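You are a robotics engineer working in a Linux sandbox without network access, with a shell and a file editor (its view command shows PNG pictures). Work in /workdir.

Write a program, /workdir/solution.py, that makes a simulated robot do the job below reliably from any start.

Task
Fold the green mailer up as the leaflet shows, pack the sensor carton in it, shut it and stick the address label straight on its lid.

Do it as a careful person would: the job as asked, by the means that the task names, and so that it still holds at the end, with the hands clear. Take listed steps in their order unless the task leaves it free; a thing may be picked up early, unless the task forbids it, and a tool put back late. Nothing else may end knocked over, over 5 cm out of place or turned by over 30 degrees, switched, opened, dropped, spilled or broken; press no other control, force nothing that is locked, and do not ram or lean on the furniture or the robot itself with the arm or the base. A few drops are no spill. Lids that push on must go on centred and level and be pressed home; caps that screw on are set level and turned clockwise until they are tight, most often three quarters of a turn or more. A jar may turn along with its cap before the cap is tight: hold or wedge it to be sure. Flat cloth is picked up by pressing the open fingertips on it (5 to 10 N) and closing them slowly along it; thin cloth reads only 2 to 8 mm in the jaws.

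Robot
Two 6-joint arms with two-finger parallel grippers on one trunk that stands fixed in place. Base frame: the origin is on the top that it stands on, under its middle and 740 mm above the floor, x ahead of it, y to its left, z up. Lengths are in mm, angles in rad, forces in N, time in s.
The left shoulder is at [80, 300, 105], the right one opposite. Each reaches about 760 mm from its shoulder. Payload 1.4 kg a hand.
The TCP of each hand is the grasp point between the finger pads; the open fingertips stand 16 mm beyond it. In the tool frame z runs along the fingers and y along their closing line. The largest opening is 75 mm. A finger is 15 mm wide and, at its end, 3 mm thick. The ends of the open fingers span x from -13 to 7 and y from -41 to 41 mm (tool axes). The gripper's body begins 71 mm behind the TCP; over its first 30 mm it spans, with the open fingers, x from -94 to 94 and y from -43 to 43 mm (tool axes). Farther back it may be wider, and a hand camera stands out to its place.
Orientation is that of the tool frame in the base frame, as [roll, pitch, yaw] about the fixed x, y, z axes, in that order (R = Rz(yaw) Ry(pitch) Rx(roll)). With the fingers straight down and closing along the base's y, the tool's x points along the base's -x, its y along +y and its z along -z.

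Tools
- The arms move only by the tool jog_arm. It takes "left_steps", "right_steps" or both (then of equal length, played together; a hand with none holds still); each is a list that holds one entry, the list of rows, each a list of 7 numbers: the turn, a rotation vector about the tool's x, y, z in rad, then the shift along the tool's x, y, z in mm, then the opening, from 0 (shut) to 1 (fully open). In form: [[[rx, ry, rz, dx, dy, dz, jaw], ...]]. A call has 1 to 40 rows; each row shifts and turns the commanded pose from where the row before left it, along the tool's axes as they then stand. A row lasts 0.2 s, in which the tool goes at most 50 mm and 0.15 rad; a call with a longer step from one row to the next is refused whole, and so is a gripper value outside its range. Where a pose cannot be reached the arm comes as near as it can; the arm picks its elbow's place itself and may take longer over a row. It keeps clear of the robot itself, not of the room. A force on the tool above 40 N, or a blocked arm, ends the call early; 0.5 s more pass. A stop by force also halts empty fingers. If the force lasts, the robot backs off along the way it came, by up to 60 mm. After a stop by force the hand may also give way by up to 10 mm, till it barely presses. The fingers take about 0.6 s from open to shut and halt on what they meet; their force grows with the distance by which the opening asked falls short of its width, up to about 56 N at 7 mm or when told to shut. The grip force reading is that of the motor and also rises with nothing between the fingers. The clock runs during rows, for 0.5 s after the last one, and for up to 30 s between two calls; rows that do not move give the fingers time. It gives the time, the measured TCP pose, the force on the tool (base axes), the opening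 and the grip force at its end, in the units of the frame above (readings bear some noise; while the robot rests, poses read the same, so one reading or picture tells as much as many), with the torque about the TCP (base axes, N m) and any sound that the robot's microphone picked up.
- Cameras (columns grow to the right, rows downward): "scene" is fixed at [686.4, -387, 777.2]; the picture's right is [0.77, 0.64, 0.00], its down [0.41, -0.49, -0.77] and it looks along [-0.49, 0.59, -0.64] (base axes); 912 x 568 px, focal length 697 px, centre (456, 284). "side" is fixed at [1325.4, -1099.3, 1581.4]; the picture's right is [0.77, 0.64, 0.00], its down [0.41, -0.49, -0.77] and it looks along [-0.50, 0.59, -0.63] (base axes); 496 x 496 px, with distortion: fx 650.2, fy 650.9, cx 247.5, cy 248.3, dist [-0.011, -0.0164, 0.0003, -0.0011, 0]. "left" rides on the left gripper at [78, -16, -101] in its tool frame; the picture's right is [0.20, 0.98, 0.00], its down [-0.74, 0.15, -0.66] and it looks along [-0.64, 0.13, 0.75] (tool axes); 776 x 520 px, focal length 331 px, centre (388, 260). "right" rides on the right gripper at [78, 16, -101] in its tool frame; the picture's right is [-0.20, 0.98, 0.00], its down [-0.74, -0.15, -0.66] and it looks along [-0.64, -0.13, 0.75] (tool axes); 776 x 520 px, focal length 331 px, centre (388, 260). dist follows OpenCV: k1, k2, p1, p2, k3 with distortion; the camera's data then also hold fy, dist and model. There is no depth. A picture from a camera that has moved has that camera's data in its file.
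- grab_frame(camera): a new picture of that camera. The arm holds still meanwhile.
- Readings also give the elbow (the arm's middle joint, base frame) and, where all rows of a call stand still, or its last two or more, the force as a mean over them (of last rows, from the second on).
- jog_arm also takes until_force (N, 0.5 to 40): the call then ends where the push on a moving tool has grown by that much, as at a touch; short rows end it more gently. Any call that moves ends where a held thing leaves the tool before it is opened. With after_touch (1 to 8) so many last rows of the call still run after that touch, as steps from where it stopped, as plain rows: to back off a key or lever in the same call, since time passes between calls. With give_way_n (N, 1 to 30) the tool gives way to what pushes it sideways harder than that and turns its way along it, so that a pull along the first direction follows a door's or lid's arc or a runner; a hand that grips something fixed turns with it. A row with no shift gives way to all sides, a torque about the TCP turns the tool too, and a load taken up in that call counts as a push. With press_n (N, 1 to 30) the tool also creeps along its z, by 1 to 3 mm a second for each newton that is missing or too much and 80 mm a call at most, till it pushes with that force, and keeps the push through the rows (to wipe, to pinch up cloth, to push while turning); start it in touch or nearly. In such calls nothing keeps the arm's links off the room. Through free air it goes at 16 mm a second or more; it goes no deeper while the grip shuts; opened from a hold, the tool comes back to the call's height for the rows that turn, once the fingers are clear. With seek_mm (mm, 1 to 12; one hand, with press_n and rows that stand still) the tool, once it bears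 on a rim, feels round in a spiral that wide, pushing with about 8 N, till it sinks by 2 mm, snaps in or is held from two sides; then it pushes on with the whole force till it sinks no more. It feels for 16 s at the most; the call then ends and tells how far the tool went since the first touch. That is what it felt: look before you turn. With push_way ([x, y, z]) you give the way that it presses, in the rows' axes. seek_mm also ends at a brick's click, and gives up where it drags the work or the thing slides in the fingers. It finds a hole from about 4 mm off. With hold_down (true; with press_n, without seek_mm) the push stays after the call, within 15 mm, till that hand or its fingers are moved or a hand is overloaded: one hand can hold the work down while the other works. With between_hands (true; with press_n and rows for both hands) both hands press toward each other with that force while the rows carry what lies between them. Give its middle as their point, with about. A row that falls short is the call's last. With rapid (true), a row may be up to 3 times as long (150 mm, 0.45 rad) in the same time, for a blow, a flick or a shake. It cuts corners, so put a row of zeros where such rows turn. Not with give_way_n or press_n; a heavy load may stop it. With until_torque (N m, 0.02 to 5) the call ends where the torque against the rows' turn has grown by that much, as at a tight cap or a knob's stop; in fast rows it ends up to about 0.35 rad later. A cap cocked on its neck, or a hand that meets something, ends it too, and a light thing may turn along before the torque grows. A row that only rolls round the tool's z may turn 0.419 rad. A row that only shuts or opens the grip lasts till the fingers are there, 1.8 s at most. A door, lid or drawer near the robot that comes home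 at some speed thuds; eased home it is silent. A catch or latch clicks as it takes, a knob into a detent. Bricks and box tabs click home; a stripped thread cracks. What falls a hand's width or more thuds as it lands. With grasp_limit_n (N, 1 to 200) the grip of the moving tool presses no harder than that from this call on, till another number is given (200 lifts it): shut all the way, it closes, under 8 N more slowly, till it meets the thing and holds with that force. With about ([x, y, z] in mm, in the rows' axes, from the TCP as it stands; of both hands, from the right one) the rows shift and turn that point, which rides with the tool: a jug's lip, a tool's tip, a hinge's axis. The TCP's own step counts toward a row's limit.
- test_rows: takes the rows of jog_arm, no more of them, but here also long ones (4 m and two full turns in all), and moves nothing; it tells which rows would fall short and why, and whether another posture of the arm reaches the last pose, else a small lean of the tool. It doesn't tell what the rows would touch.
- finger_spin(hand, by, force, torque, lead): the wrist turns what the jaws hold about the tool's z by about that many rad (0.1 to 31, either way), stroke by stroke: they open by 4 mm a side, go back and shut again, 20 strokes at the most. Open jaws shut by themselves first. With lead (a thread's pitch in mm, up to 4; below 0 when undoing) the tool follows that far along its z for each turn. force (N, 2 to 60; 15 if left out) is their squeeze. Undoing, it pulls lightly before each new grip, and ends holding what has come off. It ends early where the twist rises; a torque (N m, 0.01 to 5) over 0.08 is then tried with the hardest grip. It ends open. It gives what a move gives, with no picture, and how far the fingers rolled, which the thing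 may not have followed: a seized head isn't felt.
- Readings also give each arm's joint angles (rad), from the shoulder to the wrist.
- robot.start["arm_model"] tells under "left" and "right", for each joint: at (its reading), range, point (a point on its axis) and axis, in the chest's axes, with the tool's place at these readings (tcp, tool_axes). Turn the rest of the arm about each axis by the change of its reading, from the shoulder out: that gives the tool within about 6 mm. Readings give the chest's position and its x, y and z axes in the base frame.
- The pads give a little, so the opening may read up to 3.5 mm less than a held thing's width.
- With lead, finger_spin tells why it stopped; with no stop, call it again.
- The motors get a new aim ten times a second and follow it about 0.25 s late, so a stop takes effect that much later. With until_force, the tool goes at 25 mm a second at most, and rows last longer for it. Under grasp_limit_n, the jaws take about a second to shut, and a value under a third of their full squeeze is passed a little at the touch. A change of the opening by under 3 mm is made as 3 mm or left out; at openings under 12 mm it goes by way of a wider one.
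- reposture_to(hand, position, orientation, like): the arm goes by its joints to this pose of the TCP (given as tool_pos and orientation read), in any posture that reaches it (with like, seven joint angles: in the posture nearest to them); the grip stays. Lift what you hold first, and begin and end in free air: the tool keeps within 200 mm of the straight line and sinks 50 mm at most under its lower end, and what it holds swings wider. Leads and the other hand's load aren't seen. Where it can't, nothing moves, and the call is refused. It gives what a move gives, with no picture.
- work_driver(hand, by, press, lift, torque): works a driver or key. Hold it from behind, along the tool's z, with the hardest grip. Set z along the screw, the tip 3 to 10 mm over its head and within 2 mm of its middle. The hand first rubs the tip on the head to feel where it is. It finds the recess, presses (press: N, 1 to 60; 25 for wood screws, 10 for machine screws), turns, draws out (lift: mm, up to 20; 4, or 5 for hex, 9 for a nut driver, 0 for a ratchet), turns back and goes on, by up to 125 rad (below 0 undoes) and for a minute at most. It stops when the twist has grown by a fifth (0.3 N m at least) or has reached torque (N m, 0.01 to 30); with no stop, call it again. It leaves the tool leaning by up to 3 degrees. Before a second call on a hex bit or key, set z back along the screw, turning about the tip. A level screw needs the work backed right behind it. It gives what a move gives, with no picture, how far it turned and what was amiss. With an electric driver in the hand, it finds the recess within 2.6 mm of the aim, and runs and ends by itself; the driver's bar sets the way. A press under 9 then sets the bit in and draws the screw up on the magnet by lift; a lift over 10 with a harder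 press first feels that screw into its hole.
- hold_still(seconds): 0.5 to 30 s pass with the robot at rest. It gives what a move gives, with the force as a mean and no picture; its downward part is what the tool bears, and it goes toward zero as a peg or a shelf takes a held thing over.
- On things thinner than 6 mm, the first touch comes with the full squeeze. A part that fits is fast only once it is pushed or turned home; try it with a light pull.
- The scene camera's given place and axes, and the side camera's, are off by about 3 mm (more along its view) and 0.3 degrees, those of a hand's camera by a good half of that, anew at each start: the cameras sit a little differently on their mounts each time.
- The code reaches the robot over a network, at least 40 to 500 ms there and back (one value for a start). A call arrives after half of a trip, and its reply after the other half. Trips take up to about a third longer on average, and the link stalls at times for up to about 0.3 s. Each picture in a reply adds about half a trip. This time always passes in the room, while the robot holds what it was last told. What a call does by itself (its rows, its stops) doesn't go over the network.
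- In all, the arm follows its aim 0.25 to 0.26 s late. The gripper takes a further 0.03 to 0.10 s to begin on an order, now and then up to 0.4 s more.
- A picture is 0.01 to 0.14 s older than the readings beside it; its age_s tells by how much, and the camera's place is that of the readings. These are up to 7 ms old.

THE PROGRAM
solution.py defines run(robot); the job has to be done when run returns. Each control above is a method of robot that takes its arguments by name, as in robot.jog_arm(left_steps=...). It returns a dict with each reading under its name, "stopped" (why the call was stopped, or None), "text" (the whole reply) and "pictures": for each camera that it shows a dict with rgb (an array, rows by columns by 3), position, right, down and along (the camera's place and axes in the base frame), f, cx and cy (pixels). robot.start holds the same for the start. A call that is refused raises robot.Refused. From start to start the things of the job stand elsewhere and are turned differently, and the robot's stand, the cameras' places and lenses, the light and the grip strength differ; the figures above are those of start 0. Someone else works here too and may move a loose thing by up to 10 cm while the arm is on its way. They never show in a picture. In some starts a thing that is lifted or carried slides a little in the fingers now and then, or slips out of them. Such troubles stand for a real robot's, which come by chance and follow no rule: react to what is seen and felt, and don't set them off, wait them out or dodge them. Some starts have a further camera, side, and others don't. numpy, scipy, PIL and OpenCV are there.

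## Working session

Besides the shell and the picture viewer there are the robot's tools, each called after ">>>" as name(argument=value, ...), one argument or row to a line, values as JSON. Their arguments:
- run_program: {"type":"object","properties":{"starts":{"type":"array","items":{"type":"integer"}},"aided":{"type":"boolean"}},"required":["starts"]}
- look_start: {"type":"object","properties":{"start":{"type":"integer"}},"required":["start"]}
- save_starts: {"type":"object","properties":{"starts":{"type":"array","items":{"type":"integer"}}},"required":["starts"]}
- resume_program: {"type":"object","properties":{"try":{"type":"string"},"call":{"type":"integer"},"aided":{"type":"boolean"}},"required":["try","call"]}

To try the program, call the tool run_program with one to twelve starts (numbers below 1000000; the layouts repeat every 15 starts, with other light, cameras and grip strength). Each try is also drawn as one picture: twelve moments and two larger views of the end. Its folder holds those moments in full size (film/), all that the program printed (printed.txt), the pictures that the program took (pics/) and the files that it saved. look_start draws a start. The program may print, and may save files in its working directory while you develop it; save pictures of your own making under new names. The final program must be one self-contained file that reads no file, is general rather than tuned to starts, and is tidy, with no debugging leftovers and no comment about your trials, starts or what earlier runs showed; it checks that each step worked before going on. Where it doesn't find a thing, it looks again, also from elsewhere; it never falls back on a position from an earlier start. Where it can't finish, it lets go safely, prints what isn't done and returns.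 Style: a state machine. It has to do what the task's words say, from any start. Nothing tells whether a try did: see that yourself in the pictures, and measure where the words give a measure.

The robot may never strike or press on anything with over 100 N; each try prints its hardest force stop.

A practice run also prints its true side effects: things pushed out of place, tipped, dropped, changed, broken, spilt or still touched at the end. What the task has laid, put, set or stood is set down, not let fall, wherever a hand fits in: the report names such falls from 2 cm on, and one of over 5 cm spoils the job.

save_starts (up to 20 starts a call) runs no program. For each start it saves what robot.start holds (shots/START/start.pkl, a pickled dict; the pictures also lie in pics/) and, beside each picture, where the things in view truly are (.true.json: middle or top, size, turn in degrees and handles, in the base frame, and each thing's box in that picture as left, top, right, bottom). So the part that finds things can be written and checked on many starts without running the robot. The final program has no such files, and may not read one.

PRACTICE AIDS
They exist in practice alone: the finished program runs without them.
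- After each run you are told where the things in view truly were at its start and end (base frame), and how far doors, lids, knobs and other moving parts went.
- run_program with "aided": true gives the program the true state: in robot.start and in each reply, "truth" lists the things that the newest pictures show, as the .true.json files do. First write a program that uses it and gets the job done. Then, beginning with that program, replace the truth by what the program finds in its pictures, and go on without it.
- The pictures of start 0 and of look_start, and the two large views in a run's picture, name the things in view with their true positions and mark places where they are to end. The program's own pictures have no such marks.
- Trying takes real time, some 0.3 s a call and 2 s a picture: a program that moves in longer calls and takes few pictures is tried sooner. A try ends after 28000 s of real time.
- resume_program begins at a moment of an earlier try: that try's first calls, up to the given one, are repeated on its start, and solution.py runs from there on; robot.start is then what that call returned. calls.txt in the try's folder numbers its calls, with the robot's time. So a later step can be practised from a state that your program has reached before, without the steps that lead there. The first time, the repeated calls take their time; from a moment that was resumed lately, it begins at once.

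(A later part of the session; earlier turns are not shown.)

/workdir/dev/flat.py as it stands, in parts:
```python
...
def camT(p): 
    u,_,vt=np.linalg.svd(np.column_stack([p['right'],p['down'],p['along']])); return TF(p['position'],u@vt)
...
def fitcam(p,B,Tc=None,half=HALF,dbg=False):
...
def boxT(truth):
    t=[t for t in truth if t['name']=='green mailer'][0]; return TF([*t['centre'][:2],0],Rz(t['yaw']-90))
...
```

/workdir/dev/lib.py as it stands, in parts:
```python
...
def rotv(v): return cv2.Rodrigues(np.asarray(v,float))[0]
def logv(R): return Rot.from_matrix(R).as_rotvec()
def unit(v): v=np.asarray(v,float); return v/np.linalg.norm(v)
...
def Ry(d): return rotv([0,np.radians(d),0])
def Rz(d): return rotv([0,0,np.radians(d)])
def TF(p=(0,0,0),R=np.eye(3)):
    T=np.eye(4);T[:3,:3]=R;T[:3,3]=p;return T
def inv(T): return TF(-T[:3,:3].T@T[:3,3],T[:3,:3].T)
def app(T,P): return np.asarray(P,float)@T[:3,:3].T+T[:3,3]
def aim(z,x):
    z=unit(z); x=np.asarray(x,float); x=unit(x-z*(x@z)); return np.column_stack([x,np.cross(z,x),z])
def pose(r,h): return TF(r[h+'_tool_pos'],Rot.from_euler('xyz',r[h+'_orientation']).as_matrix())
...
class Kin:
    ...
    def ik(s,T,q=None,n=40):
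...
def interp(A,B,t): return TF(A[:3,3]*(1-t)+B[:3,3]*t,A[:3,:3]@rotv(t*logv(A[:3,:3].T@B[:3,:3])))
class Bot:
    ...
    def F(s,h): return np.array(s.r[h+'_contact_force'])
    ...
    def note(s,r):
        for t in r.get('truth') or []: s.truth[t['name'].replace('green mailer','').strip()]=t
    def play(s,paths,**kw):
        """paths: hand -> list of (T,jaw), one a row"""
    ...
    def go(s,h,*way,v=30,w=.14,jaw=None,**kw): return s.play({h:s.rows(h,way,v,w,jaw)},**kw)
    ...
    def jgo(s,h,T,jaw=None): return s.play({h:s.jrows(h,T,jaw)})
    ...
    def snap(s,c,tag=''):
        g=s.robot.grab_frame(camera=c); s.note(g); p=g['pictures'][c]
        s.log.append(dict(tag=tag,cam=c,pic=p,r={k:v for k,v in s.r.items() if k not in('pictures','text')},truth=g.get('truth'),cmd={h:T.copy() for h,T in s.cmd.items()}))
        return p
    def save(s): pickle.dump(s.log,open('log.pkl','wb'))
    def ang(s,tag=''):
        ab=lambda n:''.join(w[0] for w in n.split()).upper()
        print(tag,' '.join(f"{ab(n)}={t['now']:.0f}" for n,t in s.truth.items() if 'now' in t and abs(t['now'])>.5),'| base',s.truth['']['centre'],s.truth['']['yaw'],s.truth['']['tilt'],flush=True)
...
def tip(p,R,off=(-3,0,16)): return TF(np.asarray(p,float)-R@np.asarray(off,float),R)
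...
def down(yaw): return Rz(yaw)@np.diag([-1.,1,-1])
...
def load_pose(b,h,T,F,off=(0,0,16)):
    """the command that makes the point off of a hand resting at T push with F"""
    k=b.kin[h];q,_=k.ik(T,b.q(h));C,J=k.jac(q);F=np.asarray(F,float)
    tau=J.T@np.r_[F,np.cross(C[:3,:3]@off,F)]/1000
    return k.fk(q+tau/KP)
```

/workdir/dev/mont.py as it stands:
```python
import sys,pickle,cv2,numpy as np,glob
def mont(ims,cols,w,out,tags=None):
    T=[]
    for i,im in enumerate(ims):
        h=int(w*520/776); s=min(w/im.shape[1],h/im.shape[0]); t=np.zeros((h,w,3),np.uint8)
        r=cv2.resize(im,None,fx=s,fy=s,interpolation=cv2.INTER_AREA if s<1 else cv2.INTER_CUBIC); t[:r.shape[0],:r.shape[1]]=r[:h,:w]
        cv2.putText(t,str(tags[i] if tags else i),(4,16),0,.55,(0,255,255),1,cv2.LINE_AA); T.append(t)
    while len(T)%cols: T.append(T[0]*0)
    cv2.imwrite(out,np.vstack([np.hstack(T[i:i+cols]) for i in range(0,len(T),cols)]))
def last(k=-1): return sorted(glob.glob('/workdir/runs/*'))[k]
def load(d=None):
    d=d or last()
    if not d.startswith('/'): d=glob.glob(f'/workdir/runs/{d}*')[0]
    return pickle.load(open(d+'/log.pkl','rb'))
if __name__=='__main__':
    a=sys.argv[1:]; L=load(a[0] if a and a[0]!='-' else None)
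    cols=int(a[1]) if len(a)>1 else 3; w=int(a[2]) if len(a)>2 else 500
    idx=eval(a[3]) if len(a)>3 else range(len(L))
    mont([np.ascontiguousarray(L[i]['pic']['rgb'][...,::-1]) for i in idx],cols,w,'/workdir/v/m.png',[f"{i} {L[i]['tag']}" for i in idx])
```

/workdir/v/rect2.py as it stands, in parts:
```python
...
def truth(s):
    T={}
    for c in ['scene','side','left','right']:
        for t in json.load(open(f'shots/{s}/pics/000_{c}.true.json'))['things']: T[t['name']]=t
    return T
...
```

View /workdir/v/leaf.png

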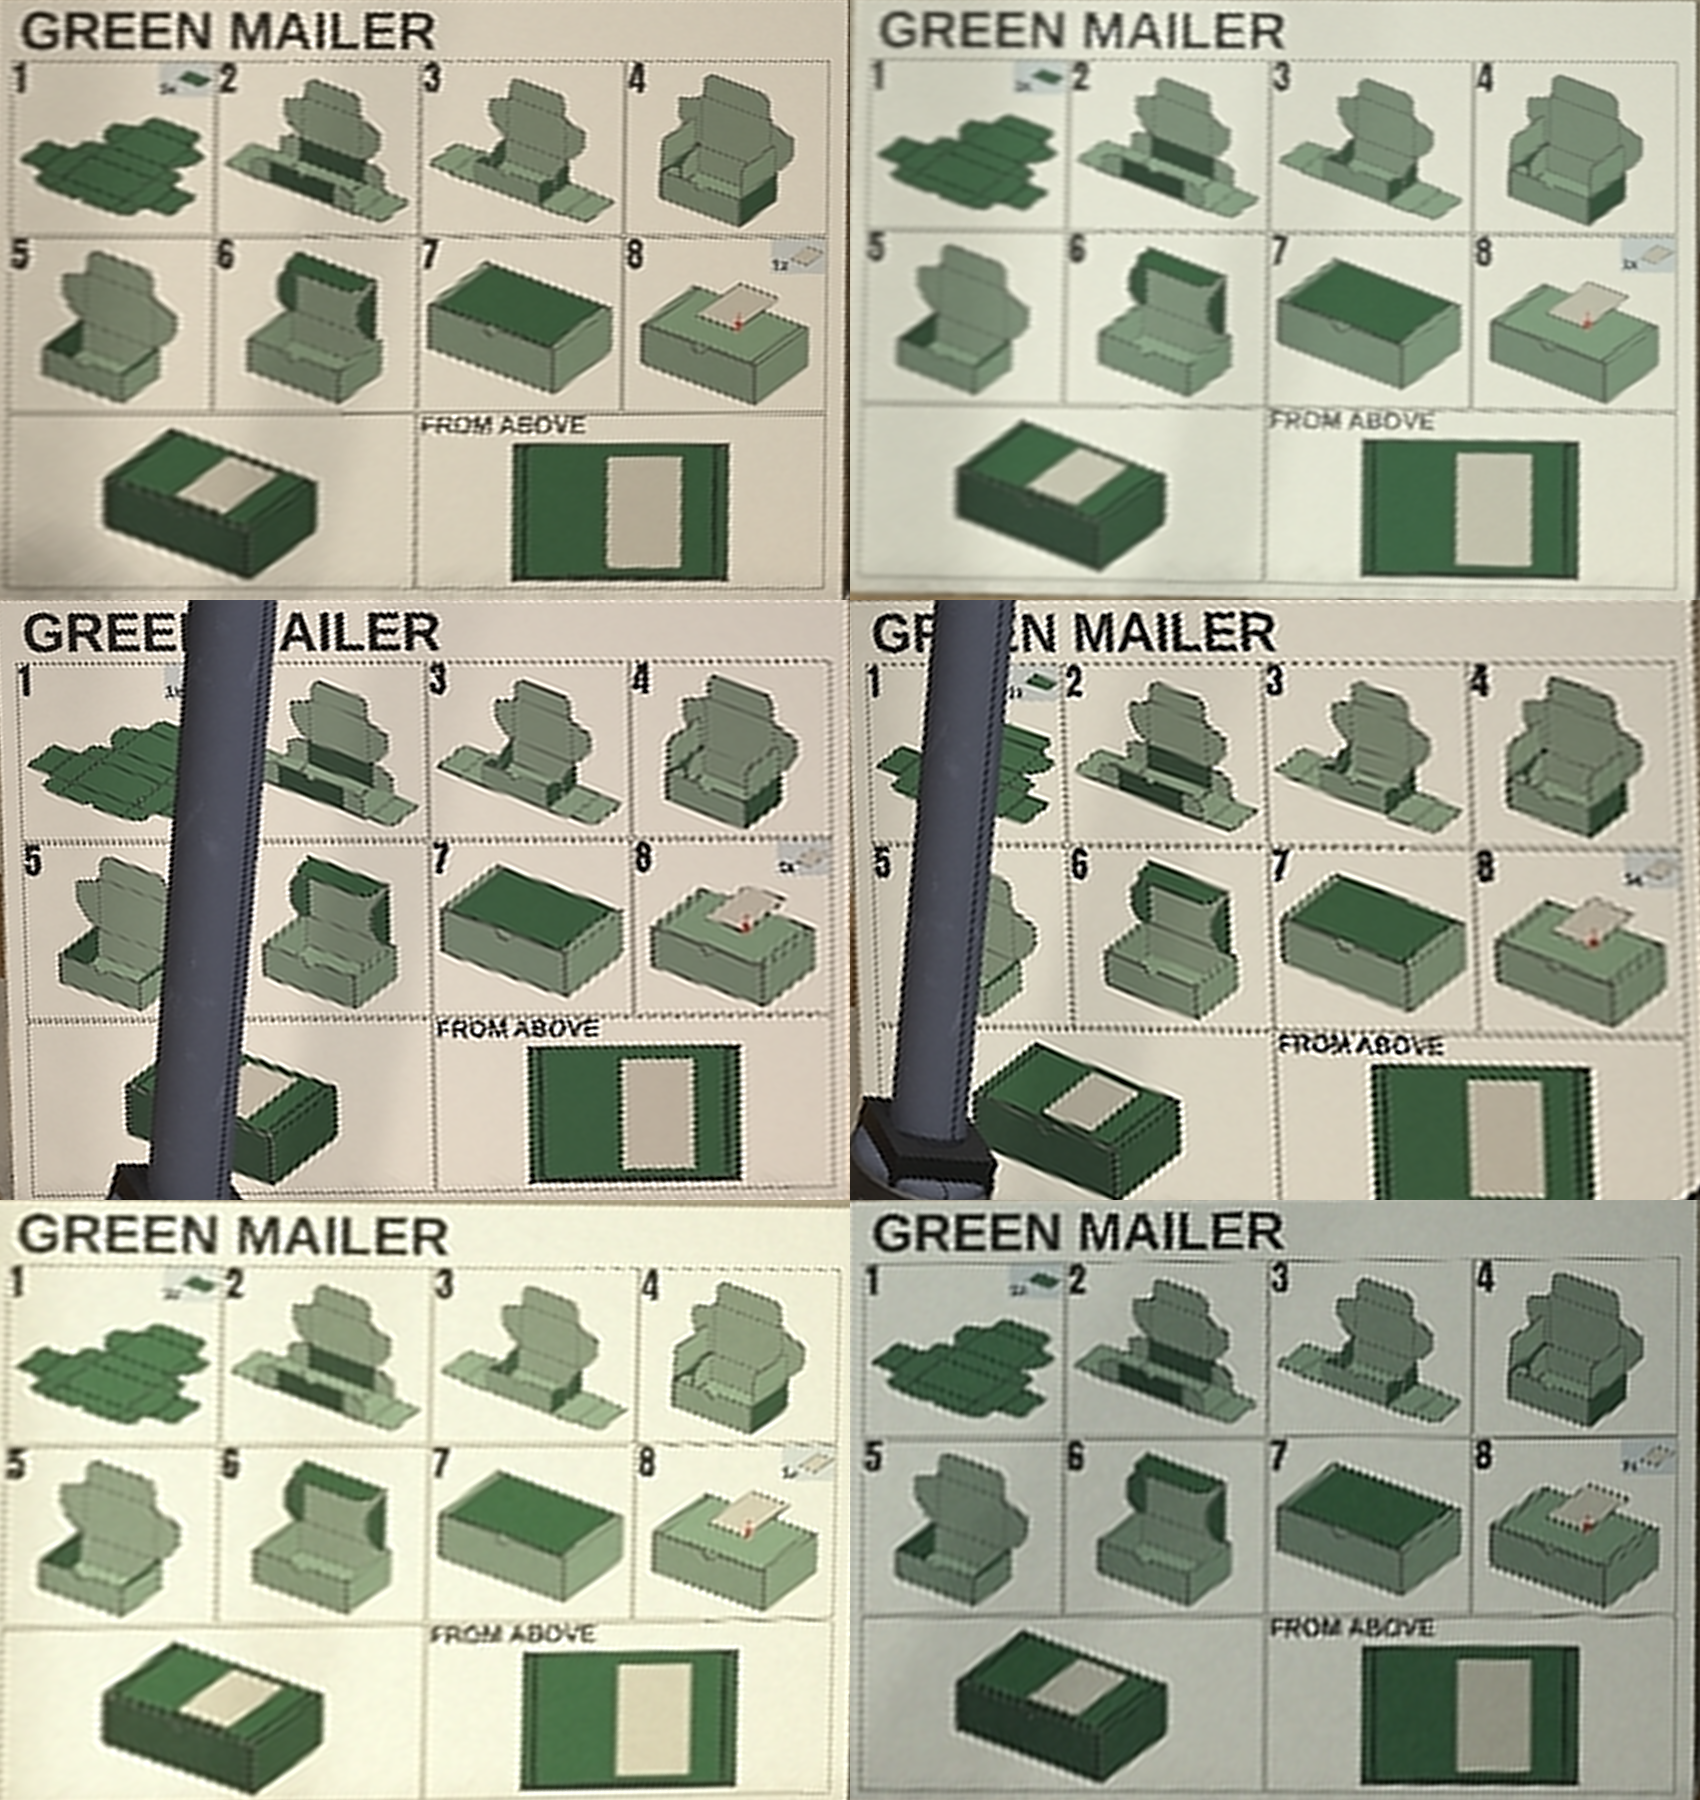

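View /workdir/v/flat.png

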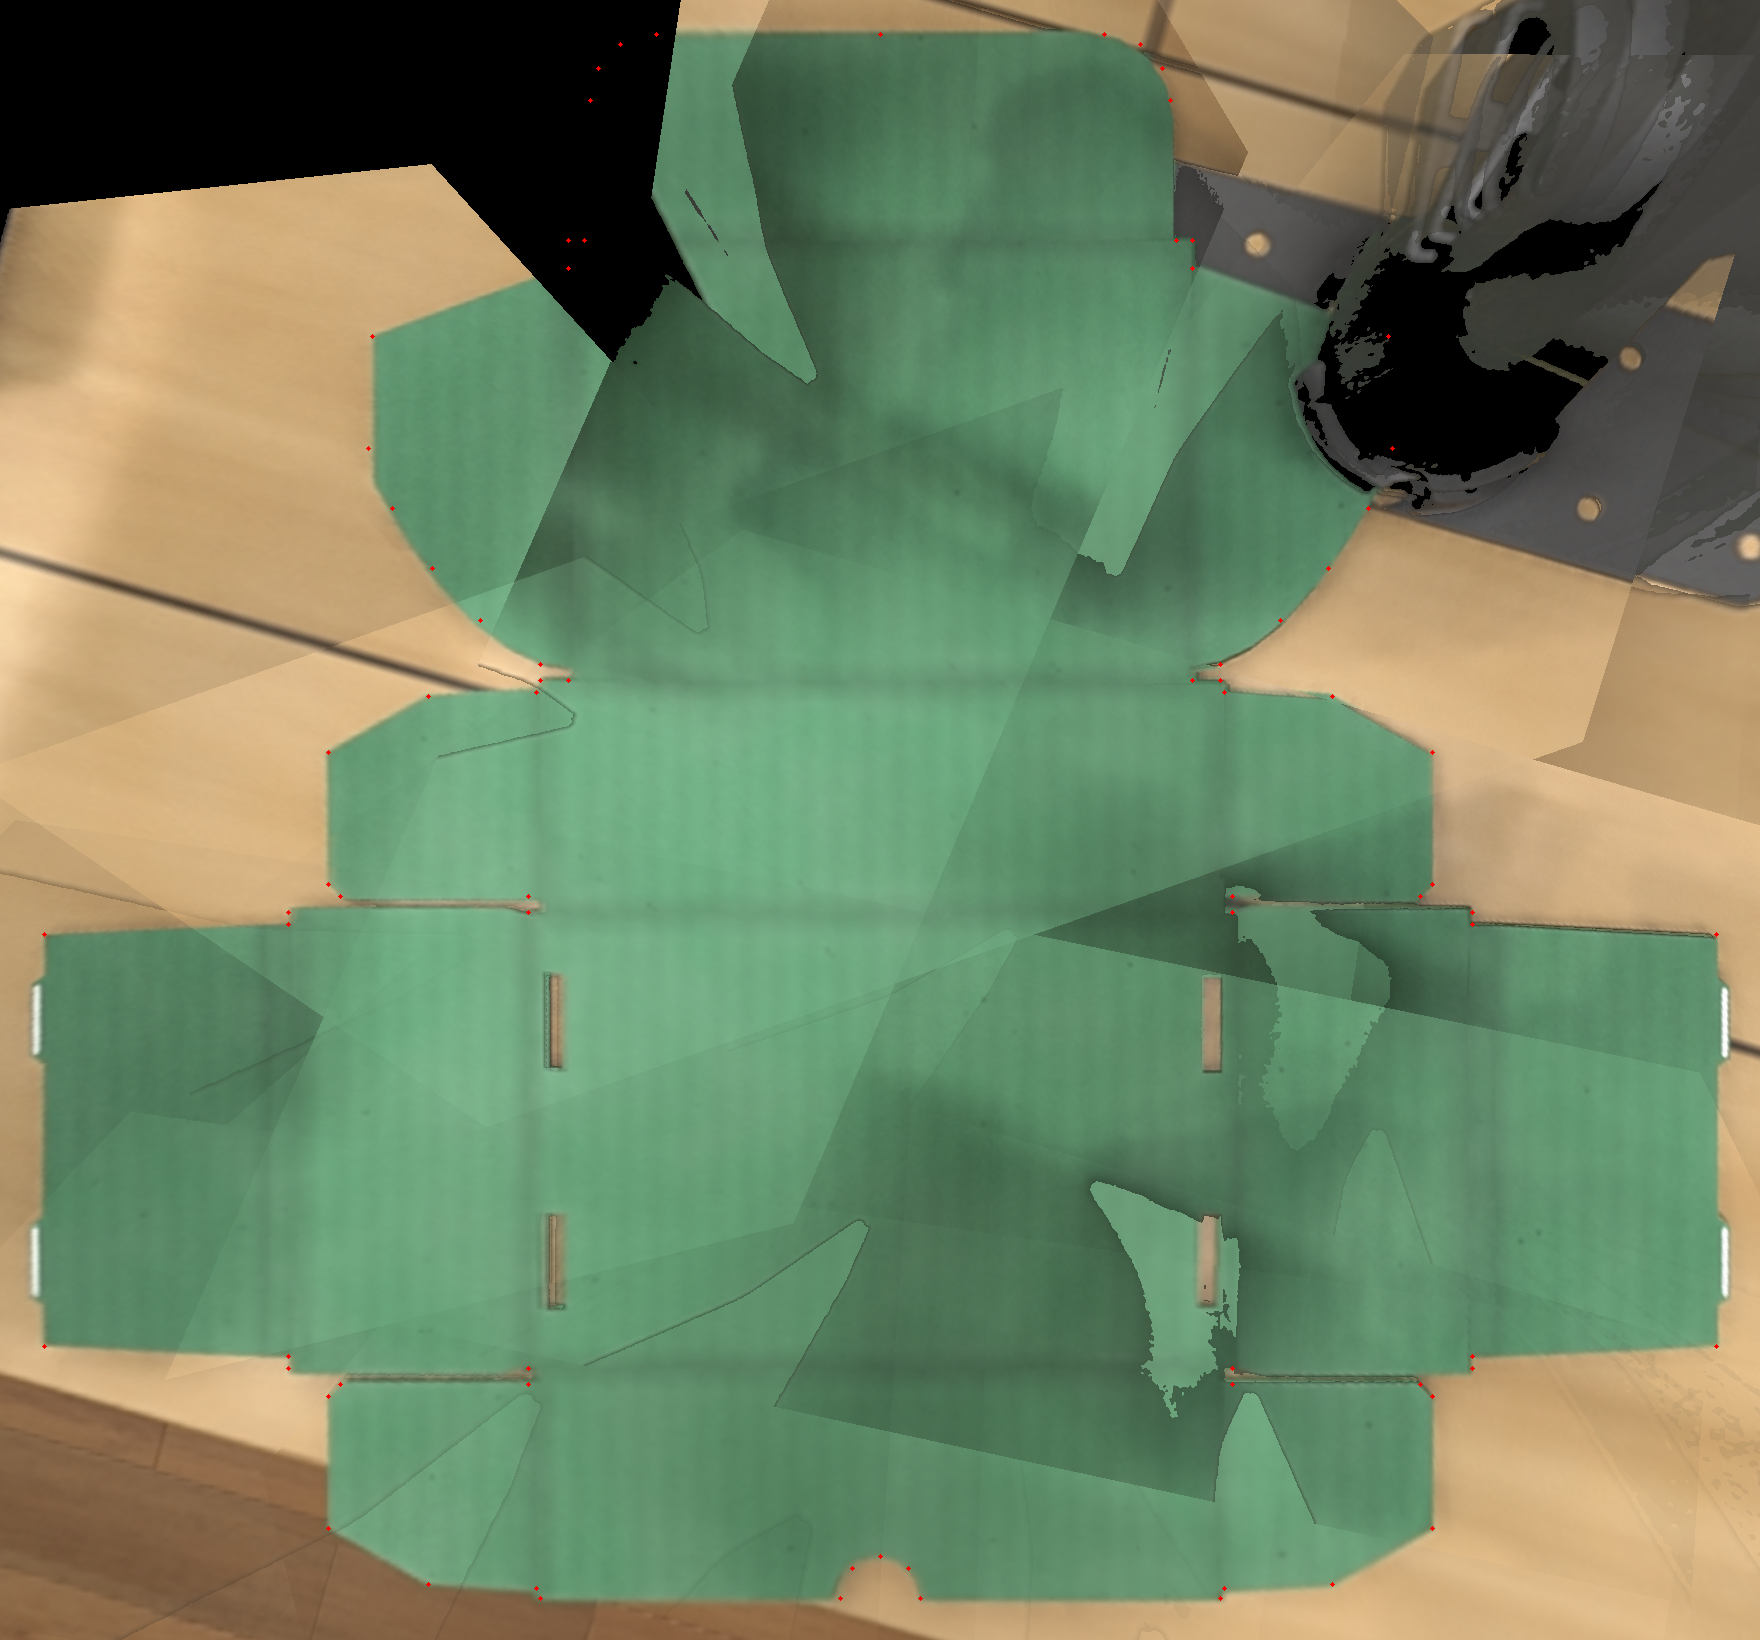

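```bash
cd /workdir; ls runs/010_start8 runs/010_start8/*/ ; cat runs/010_start8/printed.txt; cat runs/010_start8/calls.txt | cut -c1-200 | head -40
```

```text
runs/010_start8:
calls.txt
film
film.png
log.pkl
pics
printed.txt
solution.py

runs/010_start8/film/:
00_0s.png
01_0s.png
02_0s.png
03_5s.png
04_5s.png
05_11s.png
06_11s.png
07_17s.png
08_17s.png
09_22s.png
10_22s.png
11_24s.png

runs/010_start8/pics/:
000_left.json
000_left.png
000_right.json
000_right.png
000_scene.json
000_scene.png
000_side.json
000_side.png
001_scene.json
001_scene.png
003_right.json
003_right.png
009_left.json
009_left.png
012_left.json
012_left.png
018_left.json
018_left.png
027_left.json
027_left.png
corr right 157 0.24 [-8.2  3.8 -1.8] [ 0.3 -1.1 -1.2]
hold t=7.6 r p=[154.4 135.1  20.1] cmd-p=[ -3.7 -23.3 -30.8] dR=[-6.7  1.5 -0.2] F=[-0.2  0.2  9.3] gap=0.0
  | base [192.0, 219.0, 2.0] 81.0 0
corr left 163 0.33 [-0.5  2.2  0.6] [-0.3 -0.1 -3.2]
above [121.8  50.5   9.6] [ 0.3 -0.1  0.9]   | base [192.0, 219.0, 2.0] 81.0 0
table [121.   50.4   0.2] [-1.  -0.1  2.9]   | base [192.0, 219.0, 2.0] 81.0 0
f1 [120.1  50.5   0. ] [0.7 1.2 2. ]   | base [192.0, 219.0, 2.0] 81.0 0
f2 [116.   50.1  -0.1] [1.2 0.4 2.3]   | base [192.0, 219.0, 2.0] 81.0 0
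f3 [114.7  50.5  -0.1] [ 1.3 -0.6  2.9]   | base [192.0, 219.0, 2.0] 81.0 0
f4 [111.9  50.3  -0.1] [3.2 1.3 0.5]   | base [192.0, 219.0, 2.0] 81.0 0
z0 [110.4  51.5   0. ] [1.9 0.9 0.1]   | base [191.0, 220.0, 2.0] 82.0 0
z1 [109.6  52.8   0.3] [ 2.9  1.  -0.3]   | base [190.0, 220.0, 2.0] 82.0 0
z2 [109.5  52.9   0.2] [ 3.3 -0.4 -1.1]   | base [190.0, 220.0, 2.0] 82.0 0
z4 [109.1  53.1   2. ] [ 3.3  0.1 -2.3]  FW=2 | base [190.0, 220.0, 2.0] 82.0 0
z7 [108.8  53.8   3.4] [ 3.6  1.8 -0.7]  FW=3 | base [189.0, 221.0, 2.0] 82.0 0
z10 [107.5  54.5   6.6] [ 3.2  1.5 -1.7]  FW=4 LOW=1 LBE=1 | base [189.0, 221.0, 3.0] 83.0 1
z15 [87.6 55.6 13.1] [1.4 0.1 0.7]  LFE=1 LOW=1 LBE=1 LLW=1 | base [188.0, 222.0, 2.0] 83.0 0
1 0.1 s grab_frame
2 3.6 s jog_arm
3 3.6 s grab_frame
4 5.2 s jog_arm
5 7.6 s jog_arm
6 11.0 s jog_arm
7 11.1 s grab_frame
8 12.3 s jog_arm
9 13.2 s jog_arm
10 13.3 s grab_frame
11 14.7 s jog_arm
12 15.7 s jog_arm
13 16.7 s jog_arm
14 17.7 s jog_arm
15 17.8 s grab_frame
16 18.6 s jog_arm
17 19.4 s jog_arm
18 20.1 s jog_arm
19 20.9 s jog_arm
20 21.7 s jog_arm
21 22.5 s jog_arm
22 23.5 s jog_arm
23 23.6 s grab_frame
```

```bash
cd /workdir; cat > dev/exp.py <<'E'
from lib import *
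import flat,cal
def corr(b,h,B):
    p=b.snap(h,'cal'); Tc,n,e=flat.fitcam(p,B); T=b.T(h); Tt=Tc@inv(flat.camT(p))@T
    print('corr',h,n,round(e,2),Tt[:3,3]-T[:3,3],np.degrees(logv(T[:3,:3].T@Tt[:3,:3]))); return inv(Tt)@T
def run(robot):
    b=Bot(robot); L,R='left','right'; b.test=False
    b.snap('scene'); B=cal.boxT(b.log[-1]['truth']); Y=b.truth['']['yaw']-90; W=lambda *p: app(B,p)
    U,V=B[:3,0],B[:3,1]
    R0=down(Y+90); s=np.sign(R0[:,1]@U)
    off=lambda g:np.array([-3,-s*g/2,16])
    Rt=lambda a: rotv(-V*np.radians(a))@R0
    b.jgo(L,tip(W(45,40,60),Rt(-2.3),off(75)),jaw=1); C=corr(b,L,B)
    g=lambda u,z,a,gap: tip(W(u,40,z),Rt(a),off(gap))@C
    def st(t):
        T=inv(B)@b.T(L)@inv(C); gap=b.r['left_finger_gap']
        print(t,app(T,off(gap)),app(T,off(-gap)),b.F(L),gap,b.r['left_gripper_force'],end=' '); b.ang()
    b.go(L,g(45,10,-2.3,75)); st('above')
    T=g(45,3,-2.3,75)
    b.go(L,load_pose(b,L,T,(0,0,-10),(-3,-s*15,16)),v=5); st('down'); b.snap(L,'down')
    b.play({L:[(b.cmd[L],0)]*5},grasp_limit_n=5); st('shut'); b.snap(L,'shut')
    gap=b.r['left_finger_gap']; p=app(b.T(L)@inv(C),off(gap)); u=app(inv(B),p)[0]
    for a in (0,3,6,10,15,20,30,40):
        b.go(L,load_pose(b,L,g(u,3,a,gap),(0,0,-10),off(gap)),v=8,w=.06); st(f'a{a}')
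        if a in(10,40): b.snap(L,f'a{a}')
    b.snap('scene')
    b.play({L:[(b.cmd[L],1)]*3}); st('open')
    b.go(L,TF((0,0,60))@b.cmd[L]); st('up')
    for i in range(3): b.r=robot.hold_still(seconds=3); b.note(b.r); b.ang('wait')
    b.snap(L,'end')
    b.save()
E
```

```text
(no output)
```

>>> run_program(
  starts=[8],
  aided=true,
)

```text
start 8: the program ran to its end; ended at 36 s after 25 calls; force stops 0; side effects: none; picture: runs/011_start8/film.png
truly, at the start (base frame, mm): green mailer middle [192.0, 220.0, 2.0], turned 81.0 degrees; sensor carton middle [122.0, -114.0, 16.0], turned 89.0 degrees; green mailer inside top [188.0, 221.0, 3.0], turned 81.0 degrees; address label middle [130.0, 556.0, 75.0], turned 89.0 degrees; green mailer right front ear middle [292.0, 316.0, 2.0], turned to -0.0 degrees (shut 90.0, open 0.0); green mailer front wall middle [276.0, 207.0, 2.0], turned to 0.0 degrees (shut 90.0, open 0.0); green mailer right outer wall middle [210.0, 337.0, 2.0], turned to -0.0 degrees (shut 90.0, open 0.0); green mailer right wall top middle [214.0, 369.0, 2.0], turned to 0.0 degrees (shut 90.0, open 0.0); green mailer right inner wall middle [219.0, 400.0, 2.0], turned to 0.0 degrees (shut 90.0, open 0.0); green mailer left front ear middle [258.0, 99.0, 2.0], turned to -0.0 degrees (shut 90.0, open 0.0); green mailer right back ear middle [125.0, 342.0, 2.0], turned to 0.0 degrees (shut 90.0, open 0.0); green mailer left outer wall middle [174.0, 104.0, 2.0], turned to -0.0 degrees (shut 90.0, open 0.0); green mailer back wall middle [107.0, 233.0, 2.0], turned to -0.0 degrees (shut 90.0, open 0.0); green mailer left wall top middle [169.0, 72.0, 2.0], turned to 0.0 degrees (shut 90.0, open 0.0); green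 mailer left inner wall middle [164.0, 41.0, 2.0], turned to 0.0 degrees (shut 90.0, open 0.0); green mailer left back ear middle [92.0, 125.0, 2.0], turned to 0.0 degrees (shut 90.0, open 0.0)
truly, at the end (base frame, mm): green mailer middle [190.0, 220.0, 2.0], turned 81.0 degrees; sensor carton middle [122.0, -114.0, 16.0], turned 89.0 degrees; green mailer inside top [187.0, 221.0, 3.0], turned 81.0 degrees; address label middle [130.0, 556.0, 75.0], turned 89.0 degrees; green mailer front wall middle [275.0, 206.0, 2.0], turned to 0.2 degrees (shut 90.0, open 0.0); green mailer right outer wall middle [209.0, 336.0, 2.0], turned to 0.2 degrees (shut 90.0, open 0.0); green mailer right front ear middle [291.0, 315.0, 2.0], turned to 0.0 degrees (shut 90.0, open 0.0); green mailer back wall middle [106.0, 234.0, 2.0], turned to -0.0 degrees (shut 90.0, open 0.0); green mailer right wall top middle [215.0, 368.0, 2.0], turned to -0.0 degrees (shut 90.0, open 0.0); green mailer right back ear middle [125.0, 342.0, 2.0], turned to 0.2 degrees (shut 90.0, open 0.0); green mailer right inner wall middle [220.0, 399.0, 2.0], turned to -0.0 degrees (shut 90.0, open 0.0); green mailer left outer wall middle [172.0, 104.0, 2.0], turned to 0.0 degrees (shut 90.0, open 0.0); green mailer left front ear middle [256.0, 98.0, 2.0], turned to 0.1 degrees (shut 90.0, open 0.0); green mailer left back ear middle [90.0, 125.0, 2.0], turned to 0.0 degrees (shut 90.0, open 0.0); green mailer left wall top middle [166.0, 72.0, 2.0], turned to 0.0 degrees (shut 90.0, open 0.0); green mailer lid middle [23.0, 247.0, 2.0], turned to 0.0 degrees (shut 90.0, open 0.0)
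truly, parts that move: green mailer right front ear turns from 90 (shut) to 0 (open) degrees: -0 at the start, -0 to -0 on the way, 0 at the end; green mailer front wall turns from 90 (shut) to 0 (open) degrees: 0 at the start, 0 to 9.1 on the way, 0.2 at the end; green mailer right outer wall turns from 90 (shut) to 0 (open) degrees: -0 at the start, -0 to 0.3 on the way, 0.2 at the end; green mailer right wall top turns from 90 (shut) to 0 (open) degrees: 0 at the start, 0 to 0 on the way, -0 at the end; green mailer right inner wall turns from 90 (shut) to 0 (open) degrees: 0 at the start, 0 to 0 on the way, -0 at the end; green mailer left front ear turns from 90 (shut) to 0 (open) degrees: -0 at the start, -0 to 0.1 on the way, 0.1 at the end; green mailer right back ear turns from 90 (shut) to 0 (open) degrees: 0 at the start, 0 to 0.2 on the way, 0.2 at the end; green mailer left outer wall turns from 90 (shut) to 0 (open) degrees: -0 at the start, -0 to 0.1 on the way, 0 at the end
corr left 101 0.23 [3.  5.2 0.5] [ 0.   0.4 -2.6]
above [45.9 39.2 11.6] [121.1  39.5   8.8] [0.2 0.  0.2] 75.2 0.2   | base [192.0, 220.0, 2.0] 81.0 0
down [44.1 43.5  2.9] [118.8  43.2  -0.4] [-2.   1.   9.6] 74.8 0.0   | base [192.0, 220.0, 2.0] 81.0 0
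shut [48.8 43.3  2.2] [115.5  43.   -0.3] [ 1.3  0.  10. ] 66.8 4.7   | base [193.0, 220.0, 2.0] 81.0 0
a0 [48.9 43.   2.6] [115.7  42.6   2.3] [1.3 0.2 9.4] 66.8 4.6  FW=2 | base [193.0, 220.0, 2.0] 81.0 0
a3 [48.9 43.4  2.4] [115.6  43.1   5.6] [1.1 0.2 9.9] 66.8 3.9  FW=6 | base [193.0, 220.0, 2.0] 81.0 0
a6 [48.6 42.9  2.7] [115.1  42.5   9.3] [ 2.7 -0.4  8.3] 66.8 3.2  FW=9 | base [193.0, 220.0, 2.0] 81.0 0
a10 [50.5 42.7  2.9] [106.1  42.2  12. ] [0.  1.7 7.8] 56.4 0.0   | base [194.0, 220.0, 2.0] 81.0 0
a15 [54.7 43.4  3.4] [91.3 43.1 11.8] [1.3 0.7 7.6] 37.6 0.1   | base [197.0, 219.0, 2.0] 81.0 0
a20 [64.9 41.9  3.7] [64.9 41.9  3.7] [1.3 0.  3.2] 0.0 40.1   | base [205.0, 218.0, 2.0] 80.0 0
a30 [61.7 42.5  3.9] [61.7 42.5  3.9] [2.  0.1 4.5] 0.0 40.6   | base [203.0, 218.0, 2.0] 80.0 0
a40 [55.9 42.2  2.9] [55.9 42.2  2.9] [ 1.2 -1.5  2.7] 0.0 39.9   | base [200.0, 218.0, 2.0] 80.0 0
open [50.3 43.2  2.3] [106.5  42.6  51. ] [ 2.1 -0.5  8.5] 74.4 0.0   | base [196.0, 220.0, 2.0] 81.0 0
up [-1.6 39.4 23.4] [64.6 38.9 59.1] [-0.2 -0.2 -0.9] 75.2 0.1   | base [190.0, 220.0, 2.0] 81.0 0
wait  | base [190.0, 220.0, 2.0] 81.0 0
wait  | base [190.0, 220.0, 2.0] 81.0 0
wait  | base [190.0, 220.0, 2.0] 81.0 0
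```

```bash
cd /workdir; python3 - <<'E'
s=open('dev/exp.py').read()
i=s.index("    b.go(L,load_pose(b,L,T,(0,0,-10)")
s=s[:i]+'''    b.go(L,load_pose(b,L,T,(0,0,-12),(-3,-s*10,16)),v=5); st('down')
    b.play({L:[(b.cmd[L],68/75)]*2}); st('shut')
    b.go(L,load_pose(b,L,T,(0,0,-20),(-3,-s*22,16)),v=5); st('down')
    b.play({L:[(b.cmd[L],64/75)]*2}); st('shut'); b.snap(L,'shut')
    for a in (0,3,6,10,15,20,25,30,35,40):
        gap=b.r['left_finger_gap']; p=app(b.T(L)@inv(C),off(gap)); u=app(inv(B),p)[0]
        j=b.jaw[L] if gap-b.jaw[L]*75>1.5 else b.jaw[L]-3/75
        b.go(L,load_pose(b,L,g(u,3,a,gap),(0,0,-20),off(gap)),v=8,w=.06,jaw=j); st(f'a{a}')
        if a in(10,40): b.snap(L,f'a{a}')
    b.snap('scene')
    b.play({L:[(b.cmd[L],1)]*3}); st('open')
    b.go(L,TF((0,0,60))@b.T(L)); st('up')
    for i in range(3): b.r=robot.hold_still(seconds=3); b.note(b.r); b.ang('wait')
    b.snap(L,'end')
    b.save()
'''
open('dev/exp.py','w').write(s)
E
```

```text
(no output)
```

>>> run_program(
  starts=[8],
  aided=true,
)

```text
start 8: the program ran to its end; ended at 36 s after 28 calls; force stops 0; side effects: none; picture: runs/012_start8/film.png
truly, at the start (base frame, mm): green mailer middle [192.0, 220.0, 2.0], turned 81.0 degrees; sensor carton middle [122.0, -114.0, 16.0], turned 89.0 degrees; green mailer inside top [188.0, 221.0, 3.0], turned 81.0 degrees; address label middle [130.0, 556.0, 75.0], turned 89.0 degrees; green mailer right front ear middle [292.0, 316.0, 2.0], turned to -0.0 degrees (shut 90.0, open 0.0); green mailer front wall middle [276.0, 207.0, 2.0], turned to 0.0 degrees (shut 90.0, open 0.0); green mailer right outer wall middle [210.0, 337.0, 2.0], turned to -0.0 degrees (shut 90.0, open 0.0); green mailer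 right wall top middle [214.0, 369.0, 2.0], turned to 0.0 degrees (shut 90.0, open 0.0); green mailer right inner wall middle [219.0, 400.0, 2.0], turned to 0.0 degrees (shut 90.0, open 0.0); green mailer left front ear middle [258.0, 99.0, 2.0], turned to -0.0 degrees (shut 90.0, open 0.0); green mailer right back ear middle [125.0, 342.0, 2.0], turned to 0.0 degrees (shut 90.0, open 0.0); green mailer left outer wall middle [174.0, 104.0, 2.0], turned to -0.0 degrees (shut 90.0, open 0.0); green mailer back wall middle [107.0, 233.0, 2.0], turned to -0.0 degrees (shut 90.0, open 0.0); green mailer left wall top middle [169.0, 72.0, 2.0], turned to 0.0 degrees (shut 90.0, open 0.0); green mailer left inner wall middle [164.0, 41.0, 2.0], turned to 0.0 degrees (shut 90.0, open 0.0); green mailer left back ear middle [92.0, 125.0, 2.0], turned to 0.0 degrees (shut 90.0, open 0.0)
truly, at the end (base frame, mm): green mailer middle [182.0, 222.0, 2.0], turned 82.0 degrees; sensor carton middle [122.0, -114.0, 16.0], turned 89.0 degrees; green mailer inside top [178.0, 223.0, 3.0], turned 82.0 degrees; address label middle [130.0, 556.0, 75.0], turned 89.0 degrees; green mailer front wall middle [266.0, 210.0, 4.0], turned to 4.7 degrees (shut 90.0, open 0.0); green mailer right front ear middle [280.0, 319.0, 4.0], turned to 0.0 degrees (shut 90.0, open 0.0); green mailer right outer wall middle [197.0, 338.0, 2.0], turned to 0.2 degrees (shut 90.0, open 0.0); green mailer left front ear middle [250.0, 102.0, 4.0], turned to -0.0 degrees (shut 90.0, open 0.0); green mailer right wall top middle [202.0, 370.0, 2.0], turned to -0.0 degrees (shut 90.0, open 0.0); green mailer right inner wall middle [206.0, 402.0, 2.0], turned to -0.0 degrees (shut 90.0, open 0.0); green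 mailer left outer wall middle [166.0, 106.0, 2.0], turned to 0.1 degrees (shut 90.0, open 0.0); green mailer back wall middle [97.0, 234.0, 2.0], turned to 0.0 degrees (shut 90.0, open 0.0); green mailer right back ear middle [113.0, 342.0, 2.0], turned to 0.2 degrees (shut 90.0, open 0.0); green mailer left wall top middle [161.0, 74.0, 2.0], turned to -0.0 degrees (shut 90.0, open 0.0); green mailer left back ear middle [83.0, 125.0, 2.0], turned to 0.0 degrees (shut 90.0, open 0.0); green mailer left inner wall middle [157.0, 42.0, 2.0], turned to -0.0 degrees (shut 90.0, open 0.0)
truly, parts that move: green mailer right front ear turns from 90 (shut) to 0 (open) degrees: -0 at the start, -0 to -0 on the way, 0 at the end; green mailer front wall turns from 90 (shut) to 0 (open) degrees: 0 at the start, 0 to 19.2 on the way, 4.7 at the end; green mailer right outer wall turns from 90 (shut) to 0 (open) degrees: -0 at the start, -0 to 0.2 on the way, 0.2 at the end; green mailer right wall top turns from 90 (shut) to 0 (open) degrees: 0 at the start, 0 to 0 on the way, -0 at the end; green mailer right inner wall turns from 90 (shut) to 0 (open) degrees: 0 at the start, 0 to 0 on the way, -0 at the end; green mailer left front ear turns from 90 (shut) to 0 (open) degrees: -0 at the start, -0 to -0 on the way, -0 at the end; green mailer right back ear turns from 90 (shut) to 0 (open) degrees: 0 at the start, 0 to 0.2 on the way, 0.2 at the end; green mailer left outer wall turns from 90 (shut) to 0 (open) degrees: -0 at the start, -0 to 0.2 on the way, 0.1 at the end
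corr left 101 0.23 [3.  5.2 0.5] [ 0.   0.4 -2.6]
above [45.7 39.8 11.7] [120.9  39.8   8.7] [ 0.  -0.3  0.4] 75.2 0.2   | base [192.0, 220.0, 2.0] 81.0 0
down [43.2 43.5  3.1] [118.   43.1  -0.6] [-2.3  1.1 12. ] 74.8 0.0   | base [192.0, 220.0, 2.0] 81.0 0
shut [49.  43.4  2.3] [117.   43.1  -0.3] [ 0.1 -0.5 11.7] 68.0 2.0   | base [192.0, 220.0, 2.0] 81.0 0
down [49.  43.3  1.8] [116.9  42.8  -0.8] [-1.6  1.2 19.5] 68.0 2.2   | base [192.0, 220.0, 2.0] 81.0 0
shut [50.1 43.3  1.8] [115.2  42.8  -0.8] [-0.8  1.7 19. ] 65.2 6.0   | base [193.0, 220.0, 2.0] 81.0 0
a0 [51.6 43.6  1.7] [114.8  43.1   1.7] [ 1.6  2.  19.9] 63.2 10.7  FW=3 | base [193.0, 220.0, 2.0] 81.0 0
a3 [51.6 44.2  2. ] [114.8  43.8   4.6] [ 0.1  0.4 19.2] 63.2 10.5  FW=5 | base [193.0, 220.0, 2.0] 81.0 0
a6 [51.1 43.7  2.2] [114.   43.2   8.2] [ 1.9  0.6 20.8] 63.2 10.2  FW=9 | base [193.0, 220.0, 2.0] 81.0 0
a10 [51.  43.9  2.1] [112.9  43.6  12.4] [ 1.2  1.1 18.9] 62.8 8.1  FW=14 | base [193.0, 220.0, 2.0] 81.0 0
a15 [50.3 43.3  1.8] [110.8  42.8  17.1] [ 1.6  1.2 20.2] 62.4 7.3  FW=19 | base [193.0, 220.0, 2.0] 81.0 0
a20 [50.5 43.7  0.8] [104.1  43.4  19.7] [ 0.2  0.1 18.4] 56.8 0.0  FW=5 | base [191.0, 221.0, 2.0] 81.0 0
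a25 [50.4 43.5  0.7] [100.6  43.3  23.6] [-0.9 -0.2 18. ] 55.2 0.2  FW=5 | base [191.0, 221.0, 2.0] 81.0 0
a30 [49.2 43.7 -0.6] [94.5 43.9 24.1] [ 0.9 -0.4 18.1] 51.6 0.0  FW=5 | base [191.0, 221.0, 2.0] 81.0 0
  TEXT ["left hand out of reach, approached as far as the arm can: row 2 (row 2: the arm would meet the robot's body; short by 3.0 mm and 0.0 rad)"]
a35 [49.3 43.2 -0.1] [90.  43.3 24.5] [ 2.1 -1.  16.7] 47.6 0.0  FW=5 | base [191.0, 221.0, 2.0] 81.0 0
  TEXT ["left hand out of reach, approached as far as the arm can: row 1 (row 1: the arm would meet the robot's body; short by 7.0 mm and 0.017 rad)"]
a40 [49.3 43.3 -0.1] [90.  43.4 24.5] [ 1.8 -0.6 16.8] 47.6 0.1  FW=5 | base [191.0, 221.0, 2.0] 81.0 0
open [48.3 42.8 -0.8] [109.5  43.2  40.3] [ 2.  -0.1 18.2] 73.6 0.0  FW=5 | base [191.0, 221.0, 2.0] 81.0 0
up [70.5 46.  68.4] [134.9  45.2 105.6] [-0.5 -0.3 -1.1] 74.4 0.0  FW=5 | base [182.0, 222.0, 2.0] 82.0 0
wait FW=5 | base [182.0, 222.0, 2.0] 82.0 0
wait FW=5 | base [182.0, 222.0, 2.0] 82.0 0
wait FW=5 | base [182.0, 222.0, 2.0] 82.0 0
```

```bash
cd /workdir; cat > dev/exp.py <<'E'
from lib import *
import flat,cal
def corr(b,h,B):
    p=b.snap(h,'cal'); Tc,n,e=flat.fitcam(p,B); T=b.T(h); Tt=Tc@inv(flat.camT(p))@T
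    print('corr',h,n,round(e,2),Tt[:3,3]-T[:3,3],np.degrees(logv(T[:3,:3].T@Tt[:3,:3]))); return inv(Tt)@T
def run(robot):
    b=Bot(robot); L,R='left','right'; b.test=False
    b.snap('scene'); B=cal.boxT(b.log[-1]['truth']); Y=b.truth['']['yaw']-90; W=lambda *p: app(B,p)
    R0=down(Y-90)
    b.jgo(L,tip(W(30,0,60),R0),jaw=1); C=corr(b,L,B)
    G=inv(B)@tip(W(30,0,3),R0)@C
    def st(t):
        Bn=cal.boxT(b.r['truth']); T=inv(Bn)@b.T(L)@inv(C)
        print(t,app(T,(-3,0,16)),b.F(L),end=' '); b.ang()
    b.go(L,TF((0,0,6))@B@G); b.go(L,load_pose(b,L,B@G,(0,0,-6)),v=5); st('down')
    for B1 in (TF((260,220,0),Rz(Y)),TF((280,150,0),Rz(0)),TF((280,150,0),Rz(15)),TF((300,60,0),Rz(0)),TF((260,60,0),Rz(0))):
        d=B1[:3,3]-B[:3,3]; d=d/max(1,np.linalg.norm(d))
        b.go(L,*[load_pose(b,L,interp(B,B1,t)@G,d*2+(0,0,-6)) for t in np.linspace(0,1,9)],v=10); B=B1; st('drag')
    b.go(L,B@G); b.go(L,TF((0,0,60))@B@G); b.snap('scene')
    b.jgo(L,TF((330,130,120),down(0)),jaw=1)
    c=inv(b.T(R))@flat.camT(b.log[0]['pic']) 
    CT=inv(pose(robot.start,R))@flat.camT(robot.start['pictures'][R])
    b.jgo(R,TF((310,-150,200),aim((0,.75,-.66),(0,.66,.75))@Ry(0)))
    for yaw in (0,-90,90):
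        b.jgo(L,TF((330,100,120),down(yaw))); b.snap(R,f'hand{yaw}'); b.snap('scene')
    b.save()
E
python3 - <<'E'
import sys; sys.path.insert(0,'/workdir/dev')
from lib import *
st=pickle.load(open('/workdir/shots/8/start.pkl','rb')); k=Kin(st,'right')
# camera looking along +y, level
import flat
CT=inv(pose(st,'right'))@flat.camT(st['pictures']['right'])
best=[]
for x in (250,330,400):
  for y in (-250,-200,-150):
    for z in (150,200,250):
      for roll in range(0,360,30):
        zc=unit(np.array([310,100,190])-(x,y,z)); Tc=TF((x,y,z),aim(zc,(0,0,1))@Rz(roll)); T=Tc@inv(CT); q,m=k.ik(T)
        if m>.15: best.append((round(m,2),x,y,z,roll,T[:3,3].round()))
best.sort(key=lambda a:-a[0]); print(*best[:12],sep='\n')
E
```

```text
(np.float64(0.89), 250, -150, 200, 240, array([284., -27., 189.]))
(np.float64(0.88), 330, -150, 200, 240, array([324., -23., 189.]))
(np.float64(0.84), 250, -150, 200, 270, array([280., -26., 188.]))
(np.float64(0.84), 250, -150, 250, 210, array([285., -31., 218.]))
(np.float64(0.83), 250, -150, 150, 270, array([280., -26., 163.]))
(np.float64(0.79), 250, -200, 150, 270, array([275., -75., 159.]))
(np.float64(0.79), 250, -200, 200, 240, array([279., -76., 190.]))
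(np.float64(0.78), 250, -150, 250, 240, array([283., -31., 215.]))
(np.float64(0.78), 330, -200, 200, 240, array([325., -72., 190.]))
(np.float64(0.76), 330, -150, 250, 240, array([324., -27., 214.]))
(np.float64(0.75), 250, -200, 250, 240, array([278., -79., 219.]))
(np.float64(0.74), 250, -250, 150, 270, array([ 272., -124.,  157.]))
```

```bash
cd /workdir; python3 - <<'E'
s=open('dev/exp.py').read()
i=s.index("    c=inv(b.T(R))")
s=s[:i]+'''    CT=inv(pose(robot.start,R))@flat.camT(robot.start['pictures'][R])
    b.jgo(R,TF((310,-220,200),aim((0,1,-.03),(0,0,1))@Rz(270))@inv(CT))
    for yaw in (0,-90,90):
        b.jgo(L,TF((310,100,120),down(yaw))); b.snap(R,f'hand{yaw}')
    b.jgo(L,TF((310,100,120),down(-90)),jaw=0); b.snap(R,f'shut')
    b.save()
'''
open('dev/exp.py','w').write(s)
E
```

```text
(no output)
```

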